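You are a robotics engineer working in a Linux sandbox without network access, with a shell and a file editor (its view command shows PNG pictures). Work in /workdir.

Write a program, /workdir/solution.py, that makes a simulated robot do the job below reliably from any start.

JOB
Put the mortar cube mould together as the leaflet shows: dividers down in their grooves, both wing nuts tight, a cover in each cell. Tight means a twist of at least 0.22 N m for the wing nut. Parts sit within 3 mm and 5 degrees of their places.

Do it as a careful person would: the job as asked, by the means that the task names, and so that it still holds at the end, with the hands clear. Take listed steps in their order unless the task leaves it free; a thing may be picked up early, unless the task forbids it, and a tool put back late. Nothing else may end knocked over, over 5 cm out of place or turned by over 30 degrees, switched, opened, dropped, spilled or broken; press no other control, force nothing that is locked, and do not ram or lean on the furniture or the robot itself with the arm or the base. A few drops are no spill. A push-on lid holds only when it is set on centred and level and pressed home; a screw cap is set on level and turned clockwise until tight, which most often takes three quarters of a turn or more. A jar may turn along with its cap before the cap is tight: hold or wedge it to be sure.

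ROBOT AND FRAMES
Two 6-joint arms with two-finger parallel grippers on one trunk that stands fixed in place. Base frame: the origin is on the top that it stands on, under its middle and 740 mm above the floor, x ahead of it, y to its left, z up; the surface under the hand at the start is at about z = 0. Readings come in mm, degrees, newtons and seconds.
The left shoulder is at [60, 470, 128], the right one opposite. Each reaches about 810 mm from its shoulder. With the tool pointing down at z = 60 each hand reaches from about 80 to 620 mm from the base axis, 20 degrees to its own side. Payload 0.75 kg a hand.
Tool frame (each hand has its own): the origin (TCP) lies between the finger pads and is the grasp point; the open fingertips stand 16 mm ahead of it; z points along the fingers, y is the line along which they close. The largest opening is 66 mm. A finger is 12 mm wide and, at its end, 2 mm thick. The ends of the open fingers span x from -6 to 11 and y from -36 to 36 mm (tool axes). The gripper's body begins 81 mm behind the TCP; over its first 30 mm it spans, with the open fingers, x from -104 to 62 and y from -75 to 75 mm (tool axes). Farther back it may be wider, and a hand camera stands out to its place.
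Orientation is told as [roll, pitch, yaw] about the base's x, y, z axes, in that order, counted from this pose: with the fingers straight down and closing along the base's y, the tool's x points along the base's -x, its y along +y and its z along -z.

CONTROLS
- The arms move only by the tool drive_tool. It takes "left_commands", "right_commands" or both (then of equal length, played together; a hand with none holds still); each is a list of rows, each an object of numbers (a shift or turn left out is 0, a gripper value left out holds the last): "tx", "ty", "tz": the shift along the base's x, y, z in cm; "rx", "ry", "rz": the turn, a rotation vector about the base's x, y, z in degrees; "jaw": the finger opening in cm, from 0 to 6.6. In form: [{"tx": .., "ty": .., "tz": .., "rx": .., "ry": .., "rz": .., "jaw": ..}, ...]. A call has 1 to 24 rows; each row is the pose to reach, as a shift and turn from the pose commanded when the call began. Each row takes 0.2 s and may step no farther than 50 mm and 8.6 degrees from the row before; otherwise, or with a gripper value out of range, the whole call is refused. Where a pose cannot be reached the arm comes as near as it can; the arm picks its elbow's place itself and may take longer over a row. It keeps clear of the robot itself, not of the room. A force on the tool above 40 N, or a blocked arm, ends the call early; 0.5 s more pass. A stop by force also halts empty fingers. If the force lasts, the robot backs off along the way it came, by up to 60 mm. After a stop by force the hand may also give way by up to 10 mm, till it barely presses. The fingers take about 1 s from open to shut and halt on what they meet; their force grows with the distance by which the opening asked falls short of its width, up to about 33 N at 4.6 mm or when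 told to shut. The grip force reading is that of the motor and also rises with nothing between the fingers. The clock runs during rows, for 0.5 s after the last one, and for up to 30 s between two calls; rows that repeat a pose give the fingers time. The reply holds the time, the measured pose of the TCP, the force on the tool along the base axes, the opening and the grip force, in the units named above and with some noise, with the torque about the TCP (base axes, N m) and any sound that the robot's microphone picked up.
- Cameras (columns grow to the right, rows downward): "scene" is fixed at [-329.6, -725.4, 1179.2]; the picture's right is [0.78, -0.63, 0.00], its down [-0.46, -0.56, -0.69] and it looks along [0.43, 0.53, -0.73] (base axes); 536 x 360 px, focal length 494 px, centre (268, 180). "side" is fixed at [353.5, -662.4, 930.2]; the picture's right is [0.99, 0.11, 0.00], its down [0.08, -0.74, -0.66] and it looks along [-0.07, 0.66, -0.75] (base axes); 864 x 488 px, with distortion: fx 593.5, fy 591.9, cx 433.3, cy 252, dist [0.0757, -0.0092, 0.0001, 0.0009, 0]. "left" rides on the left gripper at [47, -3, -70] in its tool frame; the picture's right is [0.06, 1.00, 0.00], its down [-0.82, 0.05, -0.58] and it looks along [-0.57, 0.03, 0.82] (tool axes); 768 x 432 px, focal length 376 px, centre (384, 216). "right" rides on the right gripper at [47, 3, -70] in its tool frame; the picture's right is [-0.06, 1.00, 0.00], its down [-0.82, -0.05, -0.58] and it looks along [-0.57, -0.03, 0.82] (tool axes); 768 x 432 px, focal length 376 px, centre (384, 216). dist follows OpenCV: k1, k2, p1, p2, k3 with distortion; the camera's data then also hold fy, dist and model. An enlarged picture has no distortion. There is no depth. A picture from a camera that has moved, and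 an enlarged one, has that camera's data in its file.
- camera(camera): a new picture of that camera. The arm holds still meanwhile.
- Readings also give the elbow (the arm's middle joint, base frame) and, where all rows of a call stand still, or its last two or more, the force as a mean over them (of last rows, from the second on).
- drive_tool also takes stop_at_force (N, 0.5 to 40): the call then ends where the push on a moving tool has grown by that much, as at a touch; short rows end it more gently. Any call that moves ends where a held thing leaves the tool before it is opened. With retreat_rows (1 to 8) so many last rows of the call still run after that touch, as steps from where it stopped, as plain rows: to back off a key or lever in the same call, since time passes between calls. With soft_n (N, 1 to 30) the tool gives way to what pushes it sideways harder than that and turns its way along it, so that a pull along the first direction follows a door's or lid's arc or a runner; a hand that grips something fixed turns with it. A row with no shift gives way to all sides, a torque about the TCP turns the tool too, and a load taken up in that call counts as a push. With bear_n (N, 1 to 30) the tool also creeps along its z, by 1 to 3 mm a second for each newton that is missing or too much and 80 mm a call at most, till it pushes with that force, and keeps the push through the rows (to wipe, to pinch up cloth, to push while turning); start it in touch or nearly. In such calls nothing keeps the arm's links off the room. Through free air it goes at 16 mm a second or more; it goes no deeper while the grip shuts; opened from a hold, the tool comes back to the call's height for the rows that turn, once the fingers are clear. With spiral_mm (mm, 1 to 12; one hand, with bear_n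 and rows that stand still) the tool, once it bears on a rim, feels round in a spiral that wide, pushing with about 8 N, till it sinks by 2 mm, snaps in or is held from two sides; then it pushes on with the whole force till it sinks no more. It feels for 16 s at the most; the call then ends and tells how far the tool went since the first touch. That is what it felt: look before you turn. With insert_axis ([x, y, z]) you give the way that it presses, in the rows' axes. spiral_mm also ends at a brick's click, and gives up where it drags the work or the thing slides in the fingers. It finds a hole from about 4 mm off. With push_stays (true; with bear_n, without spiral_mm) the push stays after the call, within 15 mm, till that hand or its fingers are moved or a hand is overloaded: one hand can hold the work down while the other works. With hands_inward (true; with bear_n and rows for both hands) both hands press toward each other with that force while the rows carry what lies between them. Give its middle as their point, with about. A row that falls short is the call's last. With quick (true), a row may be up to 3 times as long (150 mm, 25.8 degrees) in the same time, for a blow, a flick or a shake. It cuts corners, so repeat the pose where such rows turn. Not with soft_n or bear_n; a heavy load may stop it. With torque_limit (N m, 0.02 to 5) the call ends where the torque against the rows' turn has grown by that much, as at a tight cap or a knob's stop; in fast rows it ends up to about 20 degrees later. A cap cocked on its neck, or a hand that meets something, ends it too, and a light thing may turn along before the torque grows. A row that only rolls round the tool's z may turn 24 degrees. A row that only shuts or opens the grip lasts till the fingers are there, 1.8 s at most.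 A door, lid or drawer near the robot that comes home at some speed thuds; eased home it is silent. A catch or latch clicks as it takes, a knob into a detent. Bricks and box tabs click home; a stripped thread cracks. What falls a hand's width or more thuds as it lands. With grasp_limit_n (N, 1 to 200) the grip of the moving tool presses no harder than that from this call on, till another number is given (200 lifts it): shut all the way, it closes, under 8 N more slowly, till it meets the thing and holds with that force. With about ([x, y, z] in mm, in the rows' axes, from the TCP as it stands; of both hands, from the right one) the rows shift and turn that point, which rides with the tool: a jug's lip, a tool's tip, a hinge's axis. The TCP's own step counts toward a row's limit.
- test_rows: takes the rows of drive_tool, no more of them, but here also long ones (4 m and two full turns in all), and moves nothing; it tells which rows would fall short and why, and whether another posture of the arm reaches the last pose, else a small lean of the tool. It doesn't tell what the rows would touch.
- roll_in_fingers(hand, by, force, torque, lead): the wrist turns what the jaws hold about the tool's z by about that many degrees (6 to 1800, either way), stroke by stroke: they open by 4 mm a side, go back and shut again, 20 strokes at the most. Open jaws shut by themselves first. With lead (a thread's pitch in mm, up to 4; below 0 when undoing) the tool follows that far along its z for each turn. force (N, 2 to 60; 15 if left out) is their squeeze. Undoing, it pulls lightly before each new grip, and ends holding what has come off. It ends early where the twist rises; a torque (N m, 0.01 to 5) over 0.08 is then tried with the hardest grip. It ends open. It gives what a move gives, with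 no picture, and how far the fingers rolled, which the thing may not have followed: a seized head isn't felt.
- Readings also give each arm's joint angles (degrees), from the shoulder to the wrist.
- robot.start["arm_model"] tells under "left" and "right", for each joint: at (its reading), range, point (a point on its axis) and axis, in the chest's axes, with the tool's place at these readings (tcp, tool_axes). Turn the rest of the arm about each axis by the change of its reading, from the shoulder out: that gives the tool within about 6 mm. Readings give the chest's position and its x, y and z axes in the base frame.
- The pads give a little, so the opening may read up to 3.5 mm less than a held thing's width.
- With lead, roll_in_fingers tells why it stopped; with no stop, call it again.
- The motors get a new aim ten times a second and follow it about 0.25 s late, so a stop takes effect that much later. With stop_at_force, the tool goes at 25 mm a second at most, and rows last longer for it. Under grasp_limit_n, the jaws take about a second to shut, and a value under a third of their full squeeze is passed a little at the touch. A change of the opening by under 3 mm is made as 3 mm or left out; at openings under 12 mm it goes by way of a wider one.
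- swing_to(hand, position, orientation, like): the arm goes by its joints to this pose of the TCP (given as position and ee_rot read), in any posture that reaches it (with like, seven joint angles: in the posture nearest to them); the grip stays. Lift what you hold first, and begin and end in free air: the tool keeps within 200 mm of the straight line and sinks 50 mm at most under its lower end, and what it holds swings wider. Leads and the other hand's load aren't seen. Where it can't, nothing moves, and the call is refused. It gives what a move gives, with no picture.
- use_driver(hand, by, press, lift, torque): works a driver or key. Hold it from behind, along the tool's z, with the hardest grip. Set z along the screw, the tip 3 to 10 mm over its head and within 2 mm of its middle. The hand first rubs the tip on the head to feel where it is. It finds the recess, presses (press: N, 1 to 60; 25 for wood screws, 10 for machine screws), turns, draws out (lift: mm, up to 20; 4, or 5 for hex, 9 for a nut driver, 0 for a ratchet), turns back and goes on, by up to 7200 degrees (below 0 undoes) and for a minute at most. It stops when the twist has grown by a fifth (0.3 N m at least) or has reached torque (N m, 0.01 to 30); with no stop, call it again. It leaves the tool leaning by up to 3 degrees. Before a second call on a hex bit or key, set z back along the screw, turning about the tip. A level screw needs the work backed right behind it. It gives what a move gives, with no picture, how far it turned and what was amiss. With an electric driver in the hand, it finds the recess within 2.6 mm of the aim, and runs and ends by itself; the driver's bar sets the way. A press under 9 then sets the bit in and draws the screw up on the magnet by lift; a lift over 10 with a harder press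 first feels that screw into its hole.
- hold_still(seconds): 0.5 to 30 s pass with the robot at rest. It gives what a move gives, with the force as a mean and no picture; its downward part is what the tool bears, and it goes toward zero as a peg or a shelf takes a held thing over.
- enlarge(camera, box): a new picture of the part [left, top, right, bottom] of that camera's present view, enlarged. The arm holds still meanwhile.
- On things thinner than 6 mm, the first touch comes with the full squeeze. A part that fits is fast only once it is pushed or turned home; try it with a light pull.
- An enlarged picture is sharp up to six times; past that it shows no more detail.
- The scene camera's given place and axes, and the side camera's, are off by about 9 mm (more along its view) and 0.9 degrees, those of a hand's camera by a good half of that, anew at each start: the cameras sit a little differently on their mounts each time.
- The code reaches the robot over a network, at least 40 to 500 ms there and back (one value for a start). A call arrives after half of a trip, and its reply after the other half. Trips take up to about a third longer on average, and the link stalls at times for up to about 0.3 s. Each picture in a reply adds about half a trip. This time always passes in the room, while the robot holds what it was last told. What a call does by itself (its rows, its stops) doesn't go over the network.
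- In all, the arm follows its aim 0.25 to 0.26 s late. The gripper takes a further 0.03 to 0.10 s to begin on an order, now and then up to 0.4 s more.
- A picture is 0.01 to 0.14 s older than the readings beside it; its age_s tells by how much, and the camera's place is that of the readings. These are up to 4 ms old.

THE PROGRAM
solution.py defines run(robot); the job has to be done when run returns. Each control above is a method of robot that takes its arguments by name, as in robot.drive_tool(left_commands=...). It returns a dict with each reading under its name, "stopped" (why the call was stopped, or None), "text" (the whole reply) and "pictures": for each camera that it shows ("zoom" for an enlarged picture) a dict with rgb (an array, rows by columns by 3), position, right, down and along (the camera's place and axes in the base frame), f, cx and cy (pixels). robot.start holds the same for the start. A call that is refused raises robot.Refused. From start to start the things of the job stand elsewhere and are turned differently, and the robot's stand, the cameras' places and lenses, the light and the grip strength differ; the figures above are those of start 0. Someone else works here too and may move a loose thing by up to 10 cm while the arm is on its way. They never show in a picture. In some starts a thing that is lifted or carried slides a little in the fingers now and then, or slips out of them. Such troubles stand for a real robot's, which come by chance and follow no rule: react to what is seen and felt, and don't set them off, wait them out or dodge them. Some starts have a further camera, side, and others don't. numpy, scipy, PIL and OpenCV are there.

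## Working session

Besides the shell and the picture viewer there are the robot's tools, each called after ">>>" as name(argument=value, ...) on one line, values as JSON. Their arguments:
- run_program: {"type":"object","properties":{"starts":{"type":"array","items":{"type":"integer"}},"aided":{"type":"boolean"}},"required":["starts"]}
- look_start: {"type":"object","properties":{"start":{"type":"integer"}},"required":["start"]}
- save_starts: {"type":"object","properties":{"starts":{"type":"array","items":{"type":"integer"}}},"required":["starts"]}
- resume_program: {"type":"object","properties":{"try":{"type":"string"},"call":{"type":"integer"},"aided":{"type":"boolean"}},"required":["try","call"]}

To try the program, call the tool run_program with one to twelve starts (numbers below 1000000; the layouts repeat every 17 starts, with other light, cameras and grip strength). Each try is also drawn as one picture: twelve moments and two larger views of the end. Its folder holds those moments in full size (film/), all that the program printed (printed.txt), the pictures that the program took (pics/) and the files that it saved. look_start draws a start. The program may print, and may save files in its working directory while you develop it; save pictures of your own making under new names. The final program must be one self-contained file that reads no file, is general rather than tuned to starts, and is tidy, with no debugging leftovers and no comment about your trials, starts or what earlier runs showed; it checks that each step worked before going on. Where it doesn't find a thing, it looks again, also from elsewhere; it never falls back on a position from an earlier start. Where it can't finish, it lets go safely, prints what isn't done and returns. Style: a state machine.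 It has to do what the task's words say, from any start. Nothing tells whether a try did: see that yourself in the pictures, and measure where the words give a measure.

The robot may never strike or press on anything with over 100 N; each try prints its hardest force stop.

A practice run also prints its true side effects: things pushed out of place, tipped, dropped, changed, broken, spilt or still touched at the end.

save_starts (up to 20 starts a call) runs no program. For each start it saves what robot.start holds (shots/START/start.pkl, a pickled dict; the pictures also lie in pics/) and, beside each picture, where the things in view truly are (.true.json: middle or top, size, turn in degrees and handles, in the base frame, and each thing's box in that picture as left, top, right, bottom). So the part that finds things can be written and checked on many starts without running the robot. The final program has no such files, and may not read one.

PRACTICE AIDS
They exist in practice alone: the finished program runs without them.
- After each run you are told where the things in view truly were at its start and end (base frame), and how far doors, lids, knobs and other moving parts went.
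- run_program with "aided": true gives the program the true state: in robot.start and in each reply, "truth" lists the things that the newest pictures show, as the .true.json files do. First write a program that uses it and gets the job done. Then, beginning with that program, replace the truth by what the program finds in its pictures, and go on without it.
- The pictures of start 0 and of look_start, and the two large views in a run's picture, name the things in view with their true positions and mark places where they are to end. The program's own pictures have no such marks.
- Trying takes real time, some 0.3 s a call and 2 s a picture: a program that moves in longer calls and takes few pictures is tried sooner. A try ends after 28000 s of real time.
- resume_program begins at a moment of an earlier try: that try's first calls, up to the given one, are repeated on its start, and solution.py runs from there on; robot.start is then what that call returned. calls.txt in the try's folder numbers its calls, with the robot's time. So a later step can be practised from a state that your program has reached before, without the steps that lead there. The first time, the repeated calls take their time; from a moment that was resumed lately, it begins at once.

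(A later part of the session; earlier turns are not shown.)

```bash
cd /workdir && cat src/c_vision_find.py src/d_arm.py
```

```text
# ---------------------------------------------------------------- finding things in a picture


class Pattern:
    """The level upper edges of a thing at rest, with a spot of its paint inside each.

    Its members are shapes with their poses; it looks the same after a turn by period degrees.
    """

    MARKS = 70

    def __init__(self, members, period):
        self.members, marks = members, []
        for shape, T in members:
            s = shape.samples @ T[:3, :3].T
            s[:, 0] += T[:3, 3]
            for face in (0, 1):
                upper = s[(s[:, 2 + face, 2] > 0.4) & (np.abs(s[:, 1, 2]) < 0.4)]
                hidden = [np.any([other.hides(carry(inv(W), upper[:, 0] + Z), carry(inv(W), 5000 * (Z + side)))
                                  for other, W in members], 0) for side in (0 * Z, X, -X, Y, -Y)]
                upper = upper[np.sum(hidden, 0) + hidden[0] < 2]
                marks += [(p, np.degrees(np.arctan2(t[1], t[0])), p + 2.5 * inward, shape.paint)
                          for p, t, inward in upper[:, [0, 1, 4 + face]]]
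        self.marks = [marks[k] for k in np.linspace(0, len(marks) - 1, self.MARKS).astype(int)]
        self.radius = max(norm(mark[0][:2]) for mark in self.marks)
        self.yaws = np.linspace(0, period, int(np.radians(period) * self.radius / 4) + 1, endpoint=False)


class Search:
    """Slides patterns over one view, which it lays flat at the height of each edge."""

    CELL, BORDER, WAYS, UNSEEN = 2.0, 135, 12, 30
    # From and to, relative to the table's colour: the logarithms of brightness, red by blue, and red by green.
    TOPS = {"grey": ((0.2, 9), (-0.45, -0.12), (-9, 9)), "dark": ((-9, 0.15), (-0.42, -0.14), (-9, 9)),
            "blue": ((-9, 9), (-9, -0.48), (-9, 9)), "orange": ((-9, 9), (0.4, 9), (0.24, 9)),
            "brass": ((-9, 9), (0.2, 9), (-9, 0.22)), "wood": ((-9, 9), (0.12, 0.55), (-9, 0.22)),
            "white": ((0.4, 9), (-0.4, 0.05), (-9, 9))}

    def __init__(self, view, low, high):
        self.view, self.low = copy.copy(view), np.array(low, float)
        self.view.screens = []
        self.size = ((np.array(high) - low) / self.CELL).astype(int) + 1
        self.free, self.layers = np.full(view.size[::-1], 255, np.uint8), {}
        for body in view.bodies + view.screens:
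            self.cover(body)
        colour, seen = self.flattened(0)
        inner = (slice(self.BORDER, -self.BORDER),) * 2
        self.seen = seen[inner].mean()
        self.table = np.median(np.log(colour[inner][seen[inner]] + 3), 0) if self.seen else np.zeros(3)

    def cover(self, body):
        """Leave out the part of the picture that a known body fills."""
        self.view.screens.append(body)
        for solid in body.shape.solids:
            pixels, depth = self.view.project(carry(body.T, solid.skin(60)))
            if np.sum(depth > 10) > 2:
                cv2.fillConvexPoly(self.free, cv2.convexHull(pixels[depth > 10].astype(np.int32)), 0)
        self.layers = {}

    def flattened(self, height):
        """The picture as a map of the level at this height, and where that map tells something."""
        view = self.view
        level = np.c_[X * self.CELL, Y * self.CELL, [*(self.low - self.BORDER * self.CELL), height]]
        level[:, 2] -= view.T[:3, 3]
        H = np.c_[X * view.f, Y * view.f, [*view.centre, 1]] @ view.T[:3, :3].T @ level
        size = tuple(map(int, self.size + 2 * self.BORDER))
        colour, free = (cv2.warpPerspective(image, H, size, flags=cv2.INTER_LINEAR | cv2.WARP_INVERSE_MAP)
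                        for image in (view.level(1), self.free))
        ahead = H[2, 0] * np.arange(size[0]) + H[2, 1] * np.arange(size[1])[:, None] + H[2, 2] > 20
        return colour, cv2.erode(np.uint8(ahead & (free > 200)), np.ones((3, 3))) > 0

    def layer(self, height, kind):
        """From 0 to 100, over a level: an edge that runs in the way with this number, or this paint."""
        height = 2 * round(height / 2)
        if height not in self.layers:
            colour, seen = self.flattened(height)
            dx, dy = (cv2.Sobel(np.sqrt(colour + 10), -1, *way, scale=0.25) for way in ((1, 0), (0, 1)))
            xx, xy, yy = (np.einsum("ijk,ijk->ij", a, b) for a, b in ((dx, dx), (dx, dy), (dy, dy)))
            r, g, b = np.moveaxis(np.log(colour + 3) - np.float32(self.table), 2, 0)
            self.layers[height] = dict(seen=seen, slopes=(xx, xy, yy), tints=((r + g + b) / 3, r - b, r - g))
        layers = self.layers[height]
        if kind not in layers:
            if kind in self.TOPS:
                like = np.prod([np.clip(np.minimum(tint - low, high - tint) / 0.1 + 0.5, 0, 1)
                                for tint, (low, high) in zip(layers["tints"], self.TOPS[kind])], 0)
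            else:
                (xx, xy, yy), (c, s) = layers["slopes"], map(float, spin(Z, kind * 180 / self.WAYS)[:2, 0])
                across = (s * s * xx - 2 * s * c * xy + c * c * yy) / (xx + yy + 1e-6)
                like = np.square(np.square(np.square(across))) * (xx + yy) / (xx + yy + 0.3)
            like = cv2.dilate(np.uint8(100 * like * layers["seen"]), np.ones((3, 3)))
            layers[kind] = np.maximum(like, np.uint8(self.UNSEEN) * ~layers["seen"]).astype(np.uint16)
        return layers[kind]

    def scores(self, pattern, yaw):
        """For every place: how well the edges agree, times how well the paint does."""
        R, (width, height) = spin(Z, yaw), self.size
        sums = np.zeros((2, height, width), np.uint16)
        for point, way, spot, paint in pattern.marks:
            for total, p, kind in zip(sums, (point, spot), (round((way + yaw) / 180 * self.WAYS) % self.WAYS, paint)):
                column, row = np.round((R @ p)[:2] / self.CELL).astype(int) + self.BORDER
                total += self.layer(p[2], kind)[row:row + height, column:column + width]
        return cv2.blur(np.float32(sums[0]) * sums[1], (3, 3)) / (100 * pattern.MARKS) ** 2

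    def guesses(self, pattern, count):
        """The best few poses of a pattern, with their scores."""
        peaks, chosen = [], []
        for yaw in pattern.yaws:
            scores = self.scores(pattern, yaw)
            for _ in range(4):
                _, score, _, place = cv2.minMaxLoc(scores)
                peaks.append((score, yaw, self.low + self.CELL * np.array(place)))
                cv2.circle(scores, place, 10, 0, -1)
        for score, yaw, place in sorted(peaks, key=lambda peak: -peak[0]):
            if score > 0.15 and all(norm(place - p) > 20 or abs(wrap(yaw - a)) > 25 for _, a, p in chosen):
                chosen.append((score, yaw, place))
        return [(score, flat(*place, yaw)) for score, yaw, place in chosen[:count]]

    def finds(self, pattern, count):
        """Those guesses that all the edges of the thing bear out, with the weight of their evidence."""
        finds = []
        for score, T in self.guesses(pattern, count):
            slack = 15 if pattern.radius > 200 else 2.5
            pose = Pose(T, flatly(slack, 130 / pattern.radius * (len(pattern.yaws) > 1)))
            self.view.bodies = [Body(shape, pose, W) for shape, W in pattern.members]
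            support, length = Fit([self.view], [pose]).support()
            finds.append(((support - 0.5) * length, pose.T, score, support, length))
        return finds

# ---------------------------------------------------------------- the arms

UPPER_ARM, FOREARM, HAND = np.array([59.57, 0, 300.04]), 300.0, 199.75
FULL_OPENING = 66.0


def links(q):
    """From the shoulder: the tool's frame, and a point on each joint's axis with that axis."""
    q = np.moveaxis(q, -1, 0)
    upper = spin(Z, q[0]) @ spin(Y, q[1])
    lower = upper @ spin(Y, q[2])
    rolled = lower @ spin(Z, q[3])
    R = rolled @ spin(Y, q[4]) @ spin(Z, q[5])
    elbow = upper @ UPPER_ARM
    wrist = elbow + FOREARM * lower[..., 2]
    axes = [Z + 0 * elbow, upper[..., 1], upper[..., 1], lower[..., 2], rolled[..., 1], R[..., 2]]
    return (frame(wrist + HAND * R[..., 2], R),
            np.stack([0 * elbow, 0 * elbow, elbow, wrist, wrist, wrist], -2), np.stack(axes, -2))


def joints_of(T):
    """The joint angles, elbow up, that bring the tool nearest to T, from the shoulder."""
    x, y, z = np.moveaxis(T[..., :3, 3] - HAND * T[..., :3, 2], -1, 0)
    upper = norm(UPPER_ARM)
    cos = np.clip((x * x + y * y + z * z - upper ** 2 - FOREARM ** 2) / (2 * upper * FOREARM), -1, 1)
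    bend, crank = np.arccos(cos), np.arctan2(UPPER_ARM[0], UPPER_ARM[2])
    lean = np.arctan2(np.hypot(x, y), z) - np.arctan2(FOREARM * np.sin(bend), upper + FOREARM * cos)
    waist, shoulder, elbow = np.degrees([np.arctan2(y, x), lean - crank, bend + crank])
    M = spin(Y, -shoulder - elbow) @ spin(Z, -waist) @ T[..., :3, :3]
    wrist = np.degrees([np.arctan2(M[..., 1, 2], M[..., 0, 2]), np.arccos(np.clip(M[..., 2, 2], -1, 1)),
                        np.arctan2(M[..., 2, 1], -M[..., 2, 0])])
    return np.stack([waist, shoulder, elbow, *wrist], -1)


def torques(q, load=0.0):
    """What the arm's weight and a load at the tool put on each joint, in N m."""
    T, points, axes = links(q)
    elbow, wrist = points[..., 2, :], points[..., 3, :]
    total = np.zeros(np.shape(q))
    for weight, middle, count in ((7.8, 0.65 * elbow, 2), (7.4, 0.45 * elbow + 0.55 * wrist, 3),
                                  (7.8, T[..., :3, :] @ [-12, 0, -115, 1], 6), (load, T[..., :3, 3], 6)):
        lever = middle[..., None, :] - points
        total[..., :count] += weight * (lever[..., 0] * axes[..., 1] - lever[..., 1] * axes[..., 0])[..., :count] / 1000
    return total


class Calibration:
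    """Where a hand truly is for given joint readings, learnt from its camera's pictures.

    Its numbers: the joints' offsets, their give under weight, the shoulder's pose, the tool's pose.
    """

    SIGMA = np.r_[[3] * 6, 0, [0.2] * 5, [7] * 3, [0.4] * 3, [1.5] * 3, [0.4] * 3]
    FLOOR = np.diag(np.repeat([0.4, 0.1], 3) ** 2)

    def __init__(self, shoulder):
        self.shoulder, self.sightings = shoulder, []
        self.errors, self.spread = np.zeros(24), np.eye(24)

    def _parts(self, q, load):
        offsets, give, base, tool = np.split(self.errors * self.SIGMA, 4)
        return offsets + give * torques(q, load), nudge(frame(self.shoulder), base), nudge(np.eye(4), tool)

    def pose(self, q, load=0.0):
        bend, base, tool = self._parts(q, load)
        return base @ links(q + bend)[0] @ tool

    def joints(self, T, load=0.0):
        _, base, tool = self._parts(np.zeros(6), 0)
        q = joints_of(inv(base) @ T @ inv(tool))
        return q - self._parts(q - self.errors[:6] * self.SIGMA[:6], load)[0]

    def slopes(self, q):
        T, points, axes = links(q + self._parts(q, 0)[0])
        p, R = T[:3, 3], T[:3, :3]

        def turning(points, axes):
            return np.c_[np.radians(np.cross(axes, p - points)) @ R, axes @ R].T

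        joints = turning(points, axes)
        shifts = np.r_[R.T, np.zeros((3, 3))]
        return np.c_[joints, joints * torques(q), shifts, turning(0, np.eye(3)), np.eye(6)] * self.SIGMA

    def doubt(self, q):
        J = self.slopes(q)
        return np.sqrt(np.diag(J @ self.spread @ J.T + self.FLOOR))

    def learn(self, q, hand):
        self.sightings.append((q, hand.T, np.linalg.inv(hand.spread + self.FLOOR)))
        for _ in range(3 if len(self.sightings) < 8 else 1):
            H, pull = np.eye(24), -self.errors
            for q, T, weight in self.sightings:
                J, miss = self.slopes(q), step_between(self.pose(q), T)
                if len(self.sightings) > 5:
                    weight = weight / (1 + miss @ weight @ miss / 30)
                H, pull = H + J.T @ weight @ J, pull + J.T @ weight @ miss
            self.spread = np.linalg.inv(H)
            self.errors = self.errors + self.spread @ pull


class Arm:
    """One arm. Its joints stick till their aim is a band ahead, so every move aims that much beyond."""

    LOW, HIGH = np.array([-75, -30, 26, -160, 15, -168]), np.array([63, 67, 160, 160, 122, 168])
    STIFFNESS = np.array([4.0, 2.1, 3.0, 0.7, 1.4, 0.4])
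    JOINT_STEP = np.array([4.0, 4.0, 4.5, 7.0, 6.0, 7.5])

    def __init__(self, robot, name):
        self.robot, self.name, self.side = robot, name, 1 if name == "left" else -1
        self.shoulder = np.array([60.0, 470.0 * self.side, 128.0])
        self.calibration = Calibration(self.shoulder)
        self.low, self.high = self.LOW.copy(), self.HIGH.copy()
        self.low[0], self.high[0] = sorted([self.side * self.LOW[0], self.side * self.HIGH[0]])
        self.offset, self.hand = np.eye(4), Pose(np.eye(4), (1, 1))
        self.held, self.jaw = None, FULL_OPENING
        self.wait()
        self.aim = self.q - self.sag(self.q)
        camera = camera_frame(robot.camera(camera=name)["pictures"][name])
        self.mount = Pose(inv(shifted(links(self.q)[0], self.shoulder)) @ camera, (3.5, 3.5, 5, 0.35, 0.35, 0.35))

    def read(self, reply):
        R = Rotation.from_euler("xyz", reply[self.name + "_ee_rot"], degrees=True).as_matrix() @ DOWN
        self.q = joints_of(frame(reply[self.name + "_position"] - self.shoulder, R))
        self.gap, self.stopped = reply[self.name + "_finger_gap"], reply["stopped"]
        self.force, self.torque = np.array(reply[self.name + "_force"]), np.array(reply[self.name + "_torque"])
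        self.hand.T = self.T

    @property
    def load(self):
        return self.held.shape.weight if self.held else 0.0

    def pose_at(self, q):
        T = self.calibration.pose(q, self.load)
        return frame(T[..., :3, 3] + self.offset[:3, 3], self.offset[:3, :3] @ T[..., :3, :3])

    @property
    def T(self):
        return self.pose_at(self.q)

    def limbs(self):
        ends = links(self.q)[1][1:4] + self.shoulder
        across = spin(Z, self.q[0]) @ Y
        return [Body(LIMB, frame(a, np.c_[np.cross(across, unit(b - a)), across, unit(b - a)]))
                for a, b in zip(ends, ends[1:])]

    def seen_at(self, T):
        """Take T as the hand's true pose, here and nearby."""
        model = self.calibration.pose(self.q, self.load)
        self.offset, self.hand.T = frame(T[:3, 3] - model[:3, 3], T[:3, :3] @ model[:3, :3].T), T

    def joints(self, T):
        plain = frame(T[..., :3, 3] - self.offset[:3, 3], self.offset[:3, :3].T @ T[..., :3, :3])
        return self.calibration.joints(plain, self.load)

    def room(self, q):
        """How many degrees the joint nearest to its limit has left."""
        return np.minimum(q - self.low, self.high - q).min(-1)

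    def band(self, q):
        return np.array([0.12, 0.35 + 0.1 * abs(torques(q, self.load)[1]), 0.42, 0.18, 0.23, 0.17])

    def sag(self, q):
        weight = torques(q)
        return (torques(q, self.load) - weight) / self.STIFFNESS + weight * [0, 0.2, 0.1, 0, 0, 0]

    def rows(self, aims, **more):
        """The rows of one call that lead through these joint aims."""
        start, rows = links(self.aim)[0], []
        for T in links(np.array(aims))[0]:
            values = np.r_[(T[:3, 3] - start[:3, 3]) / 10, turn_of(T[:3, :3] @ start[:3, :3].T)]
            rows.append(dict(zip(("tx", "ty", "tz", "rx", "ry", "rz"), map(float, values)), **more))
        return {self.name + "_commands": rows}

    def send(self, aims, jaw=None, **options):
        """Play joint aims, one for each row or more where a step is too long. False if stopped."""
        steps, last = [], self.aim
        for aim in aims:
            step = step_between(links(last)[0], links(aim)[0])
            count = int(max(norm(step[:3]) / 47, norm(step[3:]) / 8.2)) + 1
            steps += list(np.linspace(last, aim, count + 1)[1:])
            last = aim
        self.jaw = self.jaw if jaw is None else jaw
        for first in range(0, len(steps), 24):
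            call = steps[first:first + 24]
            self.read(self.robot.drive_tool(**self.rows(call, jaw=self.jaw / 10), **options))
            self.aim = self.q - self.sag(self.q) if self.stopped else call[-1]
            if self.stopped:
                return False
        return True

    def reaches(self, hands):
        """Whether the robot itself finds these poses, in turn, in reach and clear of its body."""
        goals = self.joints(np.array(hands))
        above = goals[0] + [0, -15, 0, 0, 15, 0]
        lead = np.linspace(self.aim, above.clip(self.low, self.high), 9)[1:]
        return "fall short" not in self.robot.test_rows(**self.rows([*lead, *goals]))["text"]

    def follow(self, path, jaw=None, relax=True, free=True, **options):
        """Move through joint angles, one set for each row.

        With relax the joints end unstrained. A free move is one that touches nothing:
        what it falls short by is then put down to the model and not to a push.
        """
        path = np.array([self.q, *path])
        moving = np.ptp(path, axis=0) > 0.04
        ways = np.sign(np.diff(path, axis=0)) * moving
        ways = np.vstack([ways[:1], ways])
        aims = [q - self.sag(q) + way * self.band(q) for q, way in zip(path, ways)]
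        aims += [aims[-1], path[-1] - self.sag(path[-1])] if relax else []
        before = self.q
        if not self.send(aims, jaw, **options):
            return False
        if free:
            band, neutral = self.band(self.q), self.q - self.sag(self.q)
            slid = (ways[-1] * (self.q - before) > 0.3) | (np.ptp(path, axis=0) > 3)
            self.aim = neutral + np.where(slid, 0 if relax else ways[-1] * band,
                                          np.clip(self.aim - neutral, -band, band))
        return True

    @staticmethod
    def eased(count):
        """Shares of a way for about so many rows at full speed, with a gentle start and end."""
        steps = np.ones(int(np.ceil(count)))
        steps = np.r_[0.5, steps, 0.55, 0.2] if count > 1.5 else steps if count > 0 else np.ones(1)
        return np.cumsum(steps) / steps.sum()

    def line(self, T, speed=100.0):
        """Joint angles along the straight way to T, at a speed in mm a second."""
        start = self.T
        step = step_between(start, T)
        count = max(norm(step[:3]) / (0.2 * speed), np.max(np.abs(self.joints(T) - self.q) / self.JOINT_STEP))
        return [self.joints(nudge(start, share * step)) for share in self.eased(count)]

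    def slide(self, T, speed=100.0, **how):
        return self.follow(self.line(T, speed), **how)

    def miss(self, T):
        """How far the hand is from T: the shift along the base's axes and the turn in degrees."""
        now = self.T
        return T[:3, 3] - now[:3, 3], norm(turn_of(T[:3, :3] @ now[:3, :3].T))

    def settle(self, T, within=1.0, tries=4):
        for _ in range(tries):
            shift, twist = self.miss(T)
            if norm(shift) < within and twist < 0.4 + 0.3 * within:
                break
            self.slide(T, 40)

    def grip(self, jaw, **options):
        """Open or shut the fingers where the hand is."""
        self.send([self.aim], jaw, **options)

    def wait(self, seconds=0.5):
        self.read(self.robot.hold_still(seconds=seconds))


def gripper(hand, gap):
    return [Body(shape, hand, frame(Y * side * gap / 2)) for side, shape in FINGERS.items()] + [Body(PALM, hand)]
```

```bash
cd /workdir && cat src/e_bench.py src/g_plan.py
```

```text
# ---------------------------------------------------------------- what stands on the bench


class Trouble(Exception):
    """A step did not work out."""


class Part(Body):
    """A thing at its pose on the bench, on the plate or in a hand; rest tells which way up it lies."""

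    def __init__(self, shape, T, sigma, rest=np.eye(4)):
        self.shape, self.pose, self.fitted = shape, Pose(T, sigma), False
        self.put(T, sigma, rest=rest)

    def put(self, T, sigma, on=None, rest=np.eye(4)):
        """T is told in the base frame; on is the pose that carries it from now on."""
        self.on, self.rest = on, rest
        self.pose.expect((inv(on.T) if on else np.eye(4)) @ T @ inv(rest), sigma)
        self.chain = (on, self.pose, rest) if on else (self.pose, rest)

    def loosen(self, least):
        """Let the next fit move it by its present doubt, or by so many mm and degrees at least."""
        self.pose.expect(self.pose.T, np.maximum(self.pose.doubt, np.repeat(least, 3)) * (self.pose.sigma > 0))


def flatly(shift, twist):
    """The doubt of a thing that stands on something level."""
    return shift, shift, 0, 0, 0, twist


class Terrain:
    """The height of everything on the bench, as maps that are grown by some margins."""

    CELL, CORNER, SIZE = 1.5, np.array([-120.0, -640.0]), (640, 950)
    MARGINS = np.array([1.5, 4.5, 12.0, 24.0])

    def __init__(self, bodies):
        height, maps, grown = np.full(self.SIZE[::-1], -99, np.float32), [], 0
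        for points in sorted((carry(b.T, s.points) for b in bodies for s in b.shape.solids), key=lambda p: p[:, 2].max()):
            outline = cv2.convexHull(((points[:, :2] - self.CORNER) / self.CELL * 16).astype(np.int32))
            cv2.fillConvexPoly(height, outline, float(points[:, 2].max()), shift=4)
        for margin in self.MARGINS:
            across = 2 * round((margin - grown) / self.CELL) + 1
            height, grown = cv2.dilate(height, cv2.getStructuringElement(cv2.MORPH_ELLIPSE, (across, across))), margin
            maps.append(height + 0.8 * margin)
        self.maps = np.stack(maps, -1).reshape(-1, len(maps))

    def room(self, poses, points):
        """For each pose: the widest margin that the points keep from everything, and their least height."""
        shape, margins, lowest = poses.shape[:-2], [], []
        points = np.c_[points, np.ones(len(points))].T.astype(np.float32)
        for some in np.array_split(poses.reshape(-1, 4, 4).astype(np.float32), poses.size // 8000 + 1):
            x, y, z = np.moveaxis(some[:, :3] @ points, 1, 0)
            column, row = ((((v - corner) / self.CELL + 0.5).astype(np.int32)).clip(0, size - 1)
                           for v, corner, size in zip((x, y), self.CORNER, self.SIZE))
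            clear = (z[..., None] > self.maps[row * self.SIZE[0] + column]).all(1)
            margins.append(np.r_[0, self.MARGINS][clear.sum(1)])
            lowest.append(z.min(1))
        return np.concatenate(margins).reshape(shape), np.concatenate(lowest).reshape(shape)

    def hand_room(self, hands, opening):
        """The margins of the fingers and of the palm, with the table counted in."""
        fingers = np.vstack([shape.skin + Y * side * opening / 2 for side, shape in FINGERS.items()])
        (margin, lowest), palm = self.room(hands, fingers), np.minimum(*self.room(hands, PALM.skin))
        return margin * (lowest > 0.5), palm


class Bench:
    """The robot's knowledge of the things around it, and the looks that keep it true."""

    def __init__(self, robot):
        self.robot = robot
        self.arms = [Arm(robot, "left"), Arm(robot, "right")]
        self.parts, self.fixtures = [], [Body(STAND, np.eye(4))]
        self.scene = robot.camera(camera="scene")["pictures"]["scene"]
        self.overhead = Pose(camera_frame(self.scene), (11, 0.7))

    def all(self, shape):
        return [p for p in self.parts if p.shape is shape]

    def terrain(self, but=()):
        held = [arm.held for arm in self.arms]
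        return Terrain([b for b in self.parts + self.fixtures if b not in but and b not in held])

    def hand_view(self, arm, box=None):
        reply = self.robot.enlarge(camera=arm.name, box=box) if box else self.robot.camera(camera=arm.name)
        view = View(reply["pictures"]["zoom" if box else arm.name], arm.hand, arm.mount)
        view.bodies, view.screens = list(self.parts), gripper(arm.hand, arm.gap)[:2] + self.fixtures
        return view

    def screens(self):
        return self.fixtures + [body for arm in self.arms for body in gripper(arm.hand, arm.gap) + arm.limbs()]

    def scene_view(self, point, zoom):
        """An enlarged picture of the scene camera round a point."""
        whole = View(self.scene, self.overhead)
        half = whole.size / zoom / 2
        middle = whole.project(point)[0].clip(half, whole.size - half)
        reply = self.robot.enlarge(camera="scene", box=[*map(float, middle - half), *map(float, middle + half)])
        view = View(reply["pictures"]["zoom"], self.overhead)
        view.bodies, view.screens = list(self.parts), self.screens()
        return view

    def find_camera(self, arm):
        """Learn how a hand's camera sits from the fingers in its pictures."""
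        views = []
        for jaw in (36, 10, FULL_OPENING):
            arm.grip(jaw)
            views.append(View(self.robot.camera(camera=arm.name)["pictures"][arm.name], arm.mount))
            views[-1].bodies = gripper(np.eye(4), arm.gap)[:2]
        return Fit(views, [arm.mount], rounds=4)

    def look(self, arm, loose=(), more=(), rounds=3):
        """Fit the hand and the things in sight to a new picture. The loose things keep the doubt they were given."""
        doubt = 1.5 * arm.calibration.doubt(arm.q) + np.repeat([0.5, 0.1], 3) * (1 + arm.load / 2)
        arm.hand.expect(arm.T, doubt)
        views = [self.hand_view(arm), *more]
        shown = [p for p in self.parts if p in loose or any(len(Edges(v, p, 12)) > 3 for v in views)]
        for part in shown:
            if part not in loose:
                part.loosen((0.15, 0.1))
        fit = Fit(views, [arm.hand] + [p.pose for p in shown], rounds)
        hand = arm.hand.T
        if not arm.held and fit.support()[0] > 0.5 and arm.hand.doubt[3:].max() < 0.2:
            arm.calibration.learn(arm.q, arm.hand)
        arm.seen_at(hand)
        return fit

    def travel(self, arm, T, jaw=None):
        """Take the hand, and what it holds, to T over everything in the way."""
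        terrain, goal, routes = self.terrain(), arm.joints(T), []

        def room(q):
            hands = arm.pose_at(q)
            rooms = list(terrain.hand_room(hands, max(arm.gap, jaw or 0)))
            if arm.held:
                rooms.append(np.minimum(*terrain.room(hands @ chained(arm.held.chain[1:]), arm.held.shape.skin)))
            return np.min(rooms, 0)

        ends = room(np.array([arm.q, goal]))
        for lift, fold in ((0, 0), (6, 0), (12, 0), (20, 0), (20, 12), (30, 0), (35, 20)):
            high = np.array([0, -lift, fold, 0, lift - fold, 0])
            marks = np.array([arm.q, *np.clip([arm.q + high, goal + high], arm.low, arm.high), goal])
            way = np.r_[0, np.cumsum(np.max(np.abs(np.diff(marks, axis=0)) / arm.JOINT_STEP, 1) + 1e-6)]

            def at(shares):
                return np.array([np.interp(shares * way[-1], way, column) for column in marks.T]).T

            points = at(np.linspace(0, 1, int(3 * way[-1]) + 3)[1:-1])
            gone = [np.max(np.abs(points - q) * [1, 1, 1, 0.5, 0.5, 0.3], 1) for q in (arm.q, goal)]
            wanted = np.minimum(24, np.minimum(*[0.4 * end + degrees - 1 for end, degrees in zip(ends, gone)]))
            routes.append((np.min(room(points) - wanted), at(arm.eased(way[-1]))))
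            if routes[-1][0] >= 0:
                break
        spare, path = max(routes, key=lambda route: route[0])
        if spare < -13:
            raise Trouble("no clear way for the %s hand" % arm.name)
        if not arm.follow(path, jaw):
            raise Trouble("the %s hand was stopped: %s" % (arm.name, arm.stopped))
        if np.abs(arm.q - goal).max() > 4:
            raise Trouble("the %s hand fell short" % arm.name)

    def park(self, arm):
        """Take an arm out of the other's way and out of the scene camera's view."""
        q = np.array([-45.0, 20, 75, 0, 85, 0] if arm.side < 0 else [-5.0, -10, 90, 0, 100, 0])
        if np.abs(arm.q - q).max() > 4:
            self.travel(arm, arm.pose_at(q))

    def gaze(self, arm, point, roll, distance, tilt=0.0):
        """A pose in which the hand's camera faces a point; roll and tilt count from the way there."""
        x, y, _ = point - arm.shoulder
        R = spin(Z, np.degrees(np.arctan2(y, x))) @ spin(Y, -tilt) @ spin(Z, roll) @ DOWN
        return frame(point - R @ carry(arm.mount.T, Z * distance), R)

# ---------------------------------------------------------------- how to take a part and where to put it

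PAD = np.array([4.0, 0, 8])
APPROACH = 45.0


class Grip:
    """A way to hold a part: the hand's pose in the part's frame, and the width between the pads.

    A grip that is in the way at the seat lets the part go so many mm early.
    """

    def __init__(self, point, closing, along, width, slack, back=0.0, cost=0.0, early=0.0):
        R = np.c_[np.cross(closing, along), closing, along]
        self.T, self.width, self.opening = frame(point - R @ (PAD + back * Z), R), width, min(width + slack, FULL_OPENING)
        self.cost, self.early = cost, early


def grips_of(shape):
    def family(point, closings, width, slack, tilts=range(-50, 51, 10), along=-Z, **more):
        return [Grip(np.array(point, float), closing, spin(closing, tilt) @ along, width, slack, **more)
                for closing in closings for tilt in tilts]

    def around(step):
        return spin(Z, np.arange(0, 360, step)) @ X

    if shape is WALL:
        return family((0, 0, 34), (Y, -Y), 14, 16)
    if shape is DIVIDER:
        return family((0, 0, 39), (X, -X), 6, 13) + family((0, 0, 43), (Y, -Y), 57, 9, cost=2.5, early=18)
    if shape is COLLAR:
        return [g for side in (-1, 1) for g in family((0, side * 31.45, 12), (Y, -Y), 4, 16)]
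    if shape is SPACER:
        return family((0, 0, 12), around(30), 22, 16)
    if shape is COVER:
        return family((0, 0, 31), around(30), 20, 18)
    return family((0, 0, 19), (X, -X), 44, 14, range(-120, 121, 10), back=2.5) + [
        g for along in (Y, -Y) for g in family((0, 0, 6.5), (Z, -Z), 13, 14, range(-30, 31, 10), along, back=4, cost=2)]


GRIPS = {shape: grips_of(shape) for shape in (WALL, DIVIDER, COLLAR, SPACER, COVER, NUT)}


class Seat:
    """Where a part is to go: its poses that count as right, and how far below its entry it rests."""

    def __init__(self, shape, poses, depth, on=None):
        self.shape, self.poses, self.depth, self.on, self.part = shape, np.array(poses), depth, on, None

    def places(self):
        return self.on.T @ self.poses if self.on else self.poses


class Move:
    """One carry: the arm and the grip that take a part to one of a seat's poses."""

    def __init__(self, cost, part, arm, grip, seat, number):
        self.cost, self.part, self.arm, self.grip, self.seat, self.number = cost, part, arm, grip, seat, number

    @property
    def place(self):
        return self.seat.places()[self.number]

    def hands(self):
        taking, setting = self.part.T @ self.grip.T, self.place @ self.grip.T
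        return [taking @ frame(-Z * APPROACH), taking], [shifted(setting, Z * (self.seat.depth + 8)), setting]


class Planner:
    """Chooses how a part gets to a seat with the most room, if need be by way of free spots on the table."""

    RELAY = 4.0

    def __init__(self, bench, part):
        self.bench, self.part, self.terrain = bench, part, bench.terrain(but=[part])
        self.grips = GRIPS[part.shape]
        self.in_part = np.array([g.T for g in self.grips])
        self.openings, self.costs, self.early = np.array([(g.opening, g.cost, g.early) for g in self.grips]).T

    def strain(self, hands, wanted=True):
        """The cost, by arm, pose and grip, of the open hand being at all these poses; infinite where it cannot."""
        hands, costs = np.array(hands), []
        for arm in self.bench.arms:
            q = arm.joints(hands)
            room = arm.room(q)
            cost = (8 / (q[..., 2] - 20).clip(1)) ** 2 + 3 / (room.clip(0) + 3) + (8 / q[..., 4].clip(1)) ** 2
            costs.append(np.where(room < 0, np.inf, cost).max(0))
        costs = np.where(wanted, costs, np.inf) + (np.degrees(np.arccos(-hands[0, ..., 2, 2].clip(-1, 1))) / 35) ** 2
        for hand in hands:
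            for opening in set(self.openings):
                chosen = np.isfinite(costs).any(0) & (self.openings == opening)
                if chosen.any():
                    fingers, palm = self.terrain.hand_room(hand[chosen], opening)
                    cramped = ((3 / fingers.clip(1)) ** 2 + (12 / palm.clip(1)) ** 2) / len(hands)
                    costs[:, chosen] += np.where((fingers < 1) | (palm < 4), np.inf, cramped)
        return costs

    def taking(self, poses, wanted=True):
        hands = poses[:, None] @ self.in_part
        return self.costs + self.strain([hands @ frame(-Z * back) for back in (0, 20, APPROACH)], wanted)

    def setting(self, seat, wanted=True):
        hands = seat.places()[:, None] @ self.in_part
        low = shifted(hands, np.outer(self.early, Z))
        return self.strain([low, shifted(hands, Z * (seat.depth + 8)), low @ frame(-Z * 30)], wanted)

    def spots(self):
        """A seat made of poses on the table that are well clear of everything."""
        shape = self.part.shape
        x, y = np.mgrid[190:470:20, -230:340:20].reshape(2, -1)
        points = np.c_[x, y, 0 * x]
        if shape is NUT:
            rests = [LYING] + [frame(Z * 3, spin(X, lean)) for lean in (-20, 20)]
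        else:
            rests = [UPRIGHT]
        turns = frame(R=spin(Z, np.arange(0, 360, 30)))
        poses = frame(points)[:, None] @ turns
        free = self.terrain.room(poses, shape.points * [1, 1, 0])[0] >= 12
        free &= self.terrain.room(poses, shape.skin[::3] * [1, 1, 0])[0] >= 12
        ring = np.vstack([r * spin(Z, np.arange(0, 360, 15)) @ X + Z * r / 2 for r in (25, 50, 80, 110)])
        openness = sum(self.terrain.room(frame(points), part)[0] for part in np.split(ring, 16))
        worth, chosen = np.where(free.any(1), openness - norm(points - [280, 0, 0], axis=1) / 5, -np.inf), []
        for _ in range(4):
            best = np.argmax(worth)
            if np.isfinite(worth[best]):
                chosen += [T @ rest for T in poses[best][free[best]] for rest in rests]
            worth[norm(points - points[best], axis=1) < 90] = -np.inf
        return Seat(shape, chosen, 6)

    def best(self, seat, relay, barred=()):
        """The first Move of the cheapest way to the seat, or None."""
        taking = self.taking(self.part.T[None])
        for arm, grip in barred:
            if grip in self.grips:
                taking[self.bench.arms.index(arm), :, self.grips.index(grip)] = np.inf
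        options = [(seat, self.setting(seat, relay or np.isfinite(taking)))]
        if relay and len((spots := self.spots()).poses):
            rested = np.array([settled(T) for T in spots.poses])
            setting, retaking, onward = self.setting(spots), self.taking(rested), options[0][1].min(1, keepdims=True)
            for _ in range(2):
                by_spot = setting + self.RELAY + (retaking + onward).min((0, 2))[:, None]
                onward = np.minimum(onward, by_spot.min(1, keepdims=True))
            options.append((spots, by_spot))
        seat, costs = min(((s, c + taking) for s, c in options), key=lambda option: option[1].min())
        arm, number, grip = np.unravel_index(np.argmin(costs), costs.shape)
        if np.isfinite(costs.min()):
            return Move(costs.min(), self.part, self.bench.arms[arm], self.grips[grip], seat, number)


def settled(T):
    """The pose that a part takes when it is let go at T on the table."""
    return flat(T[0, 3], T[1, 3], yaw_of(T)) if T[2, 2] > 0.7 else T
```

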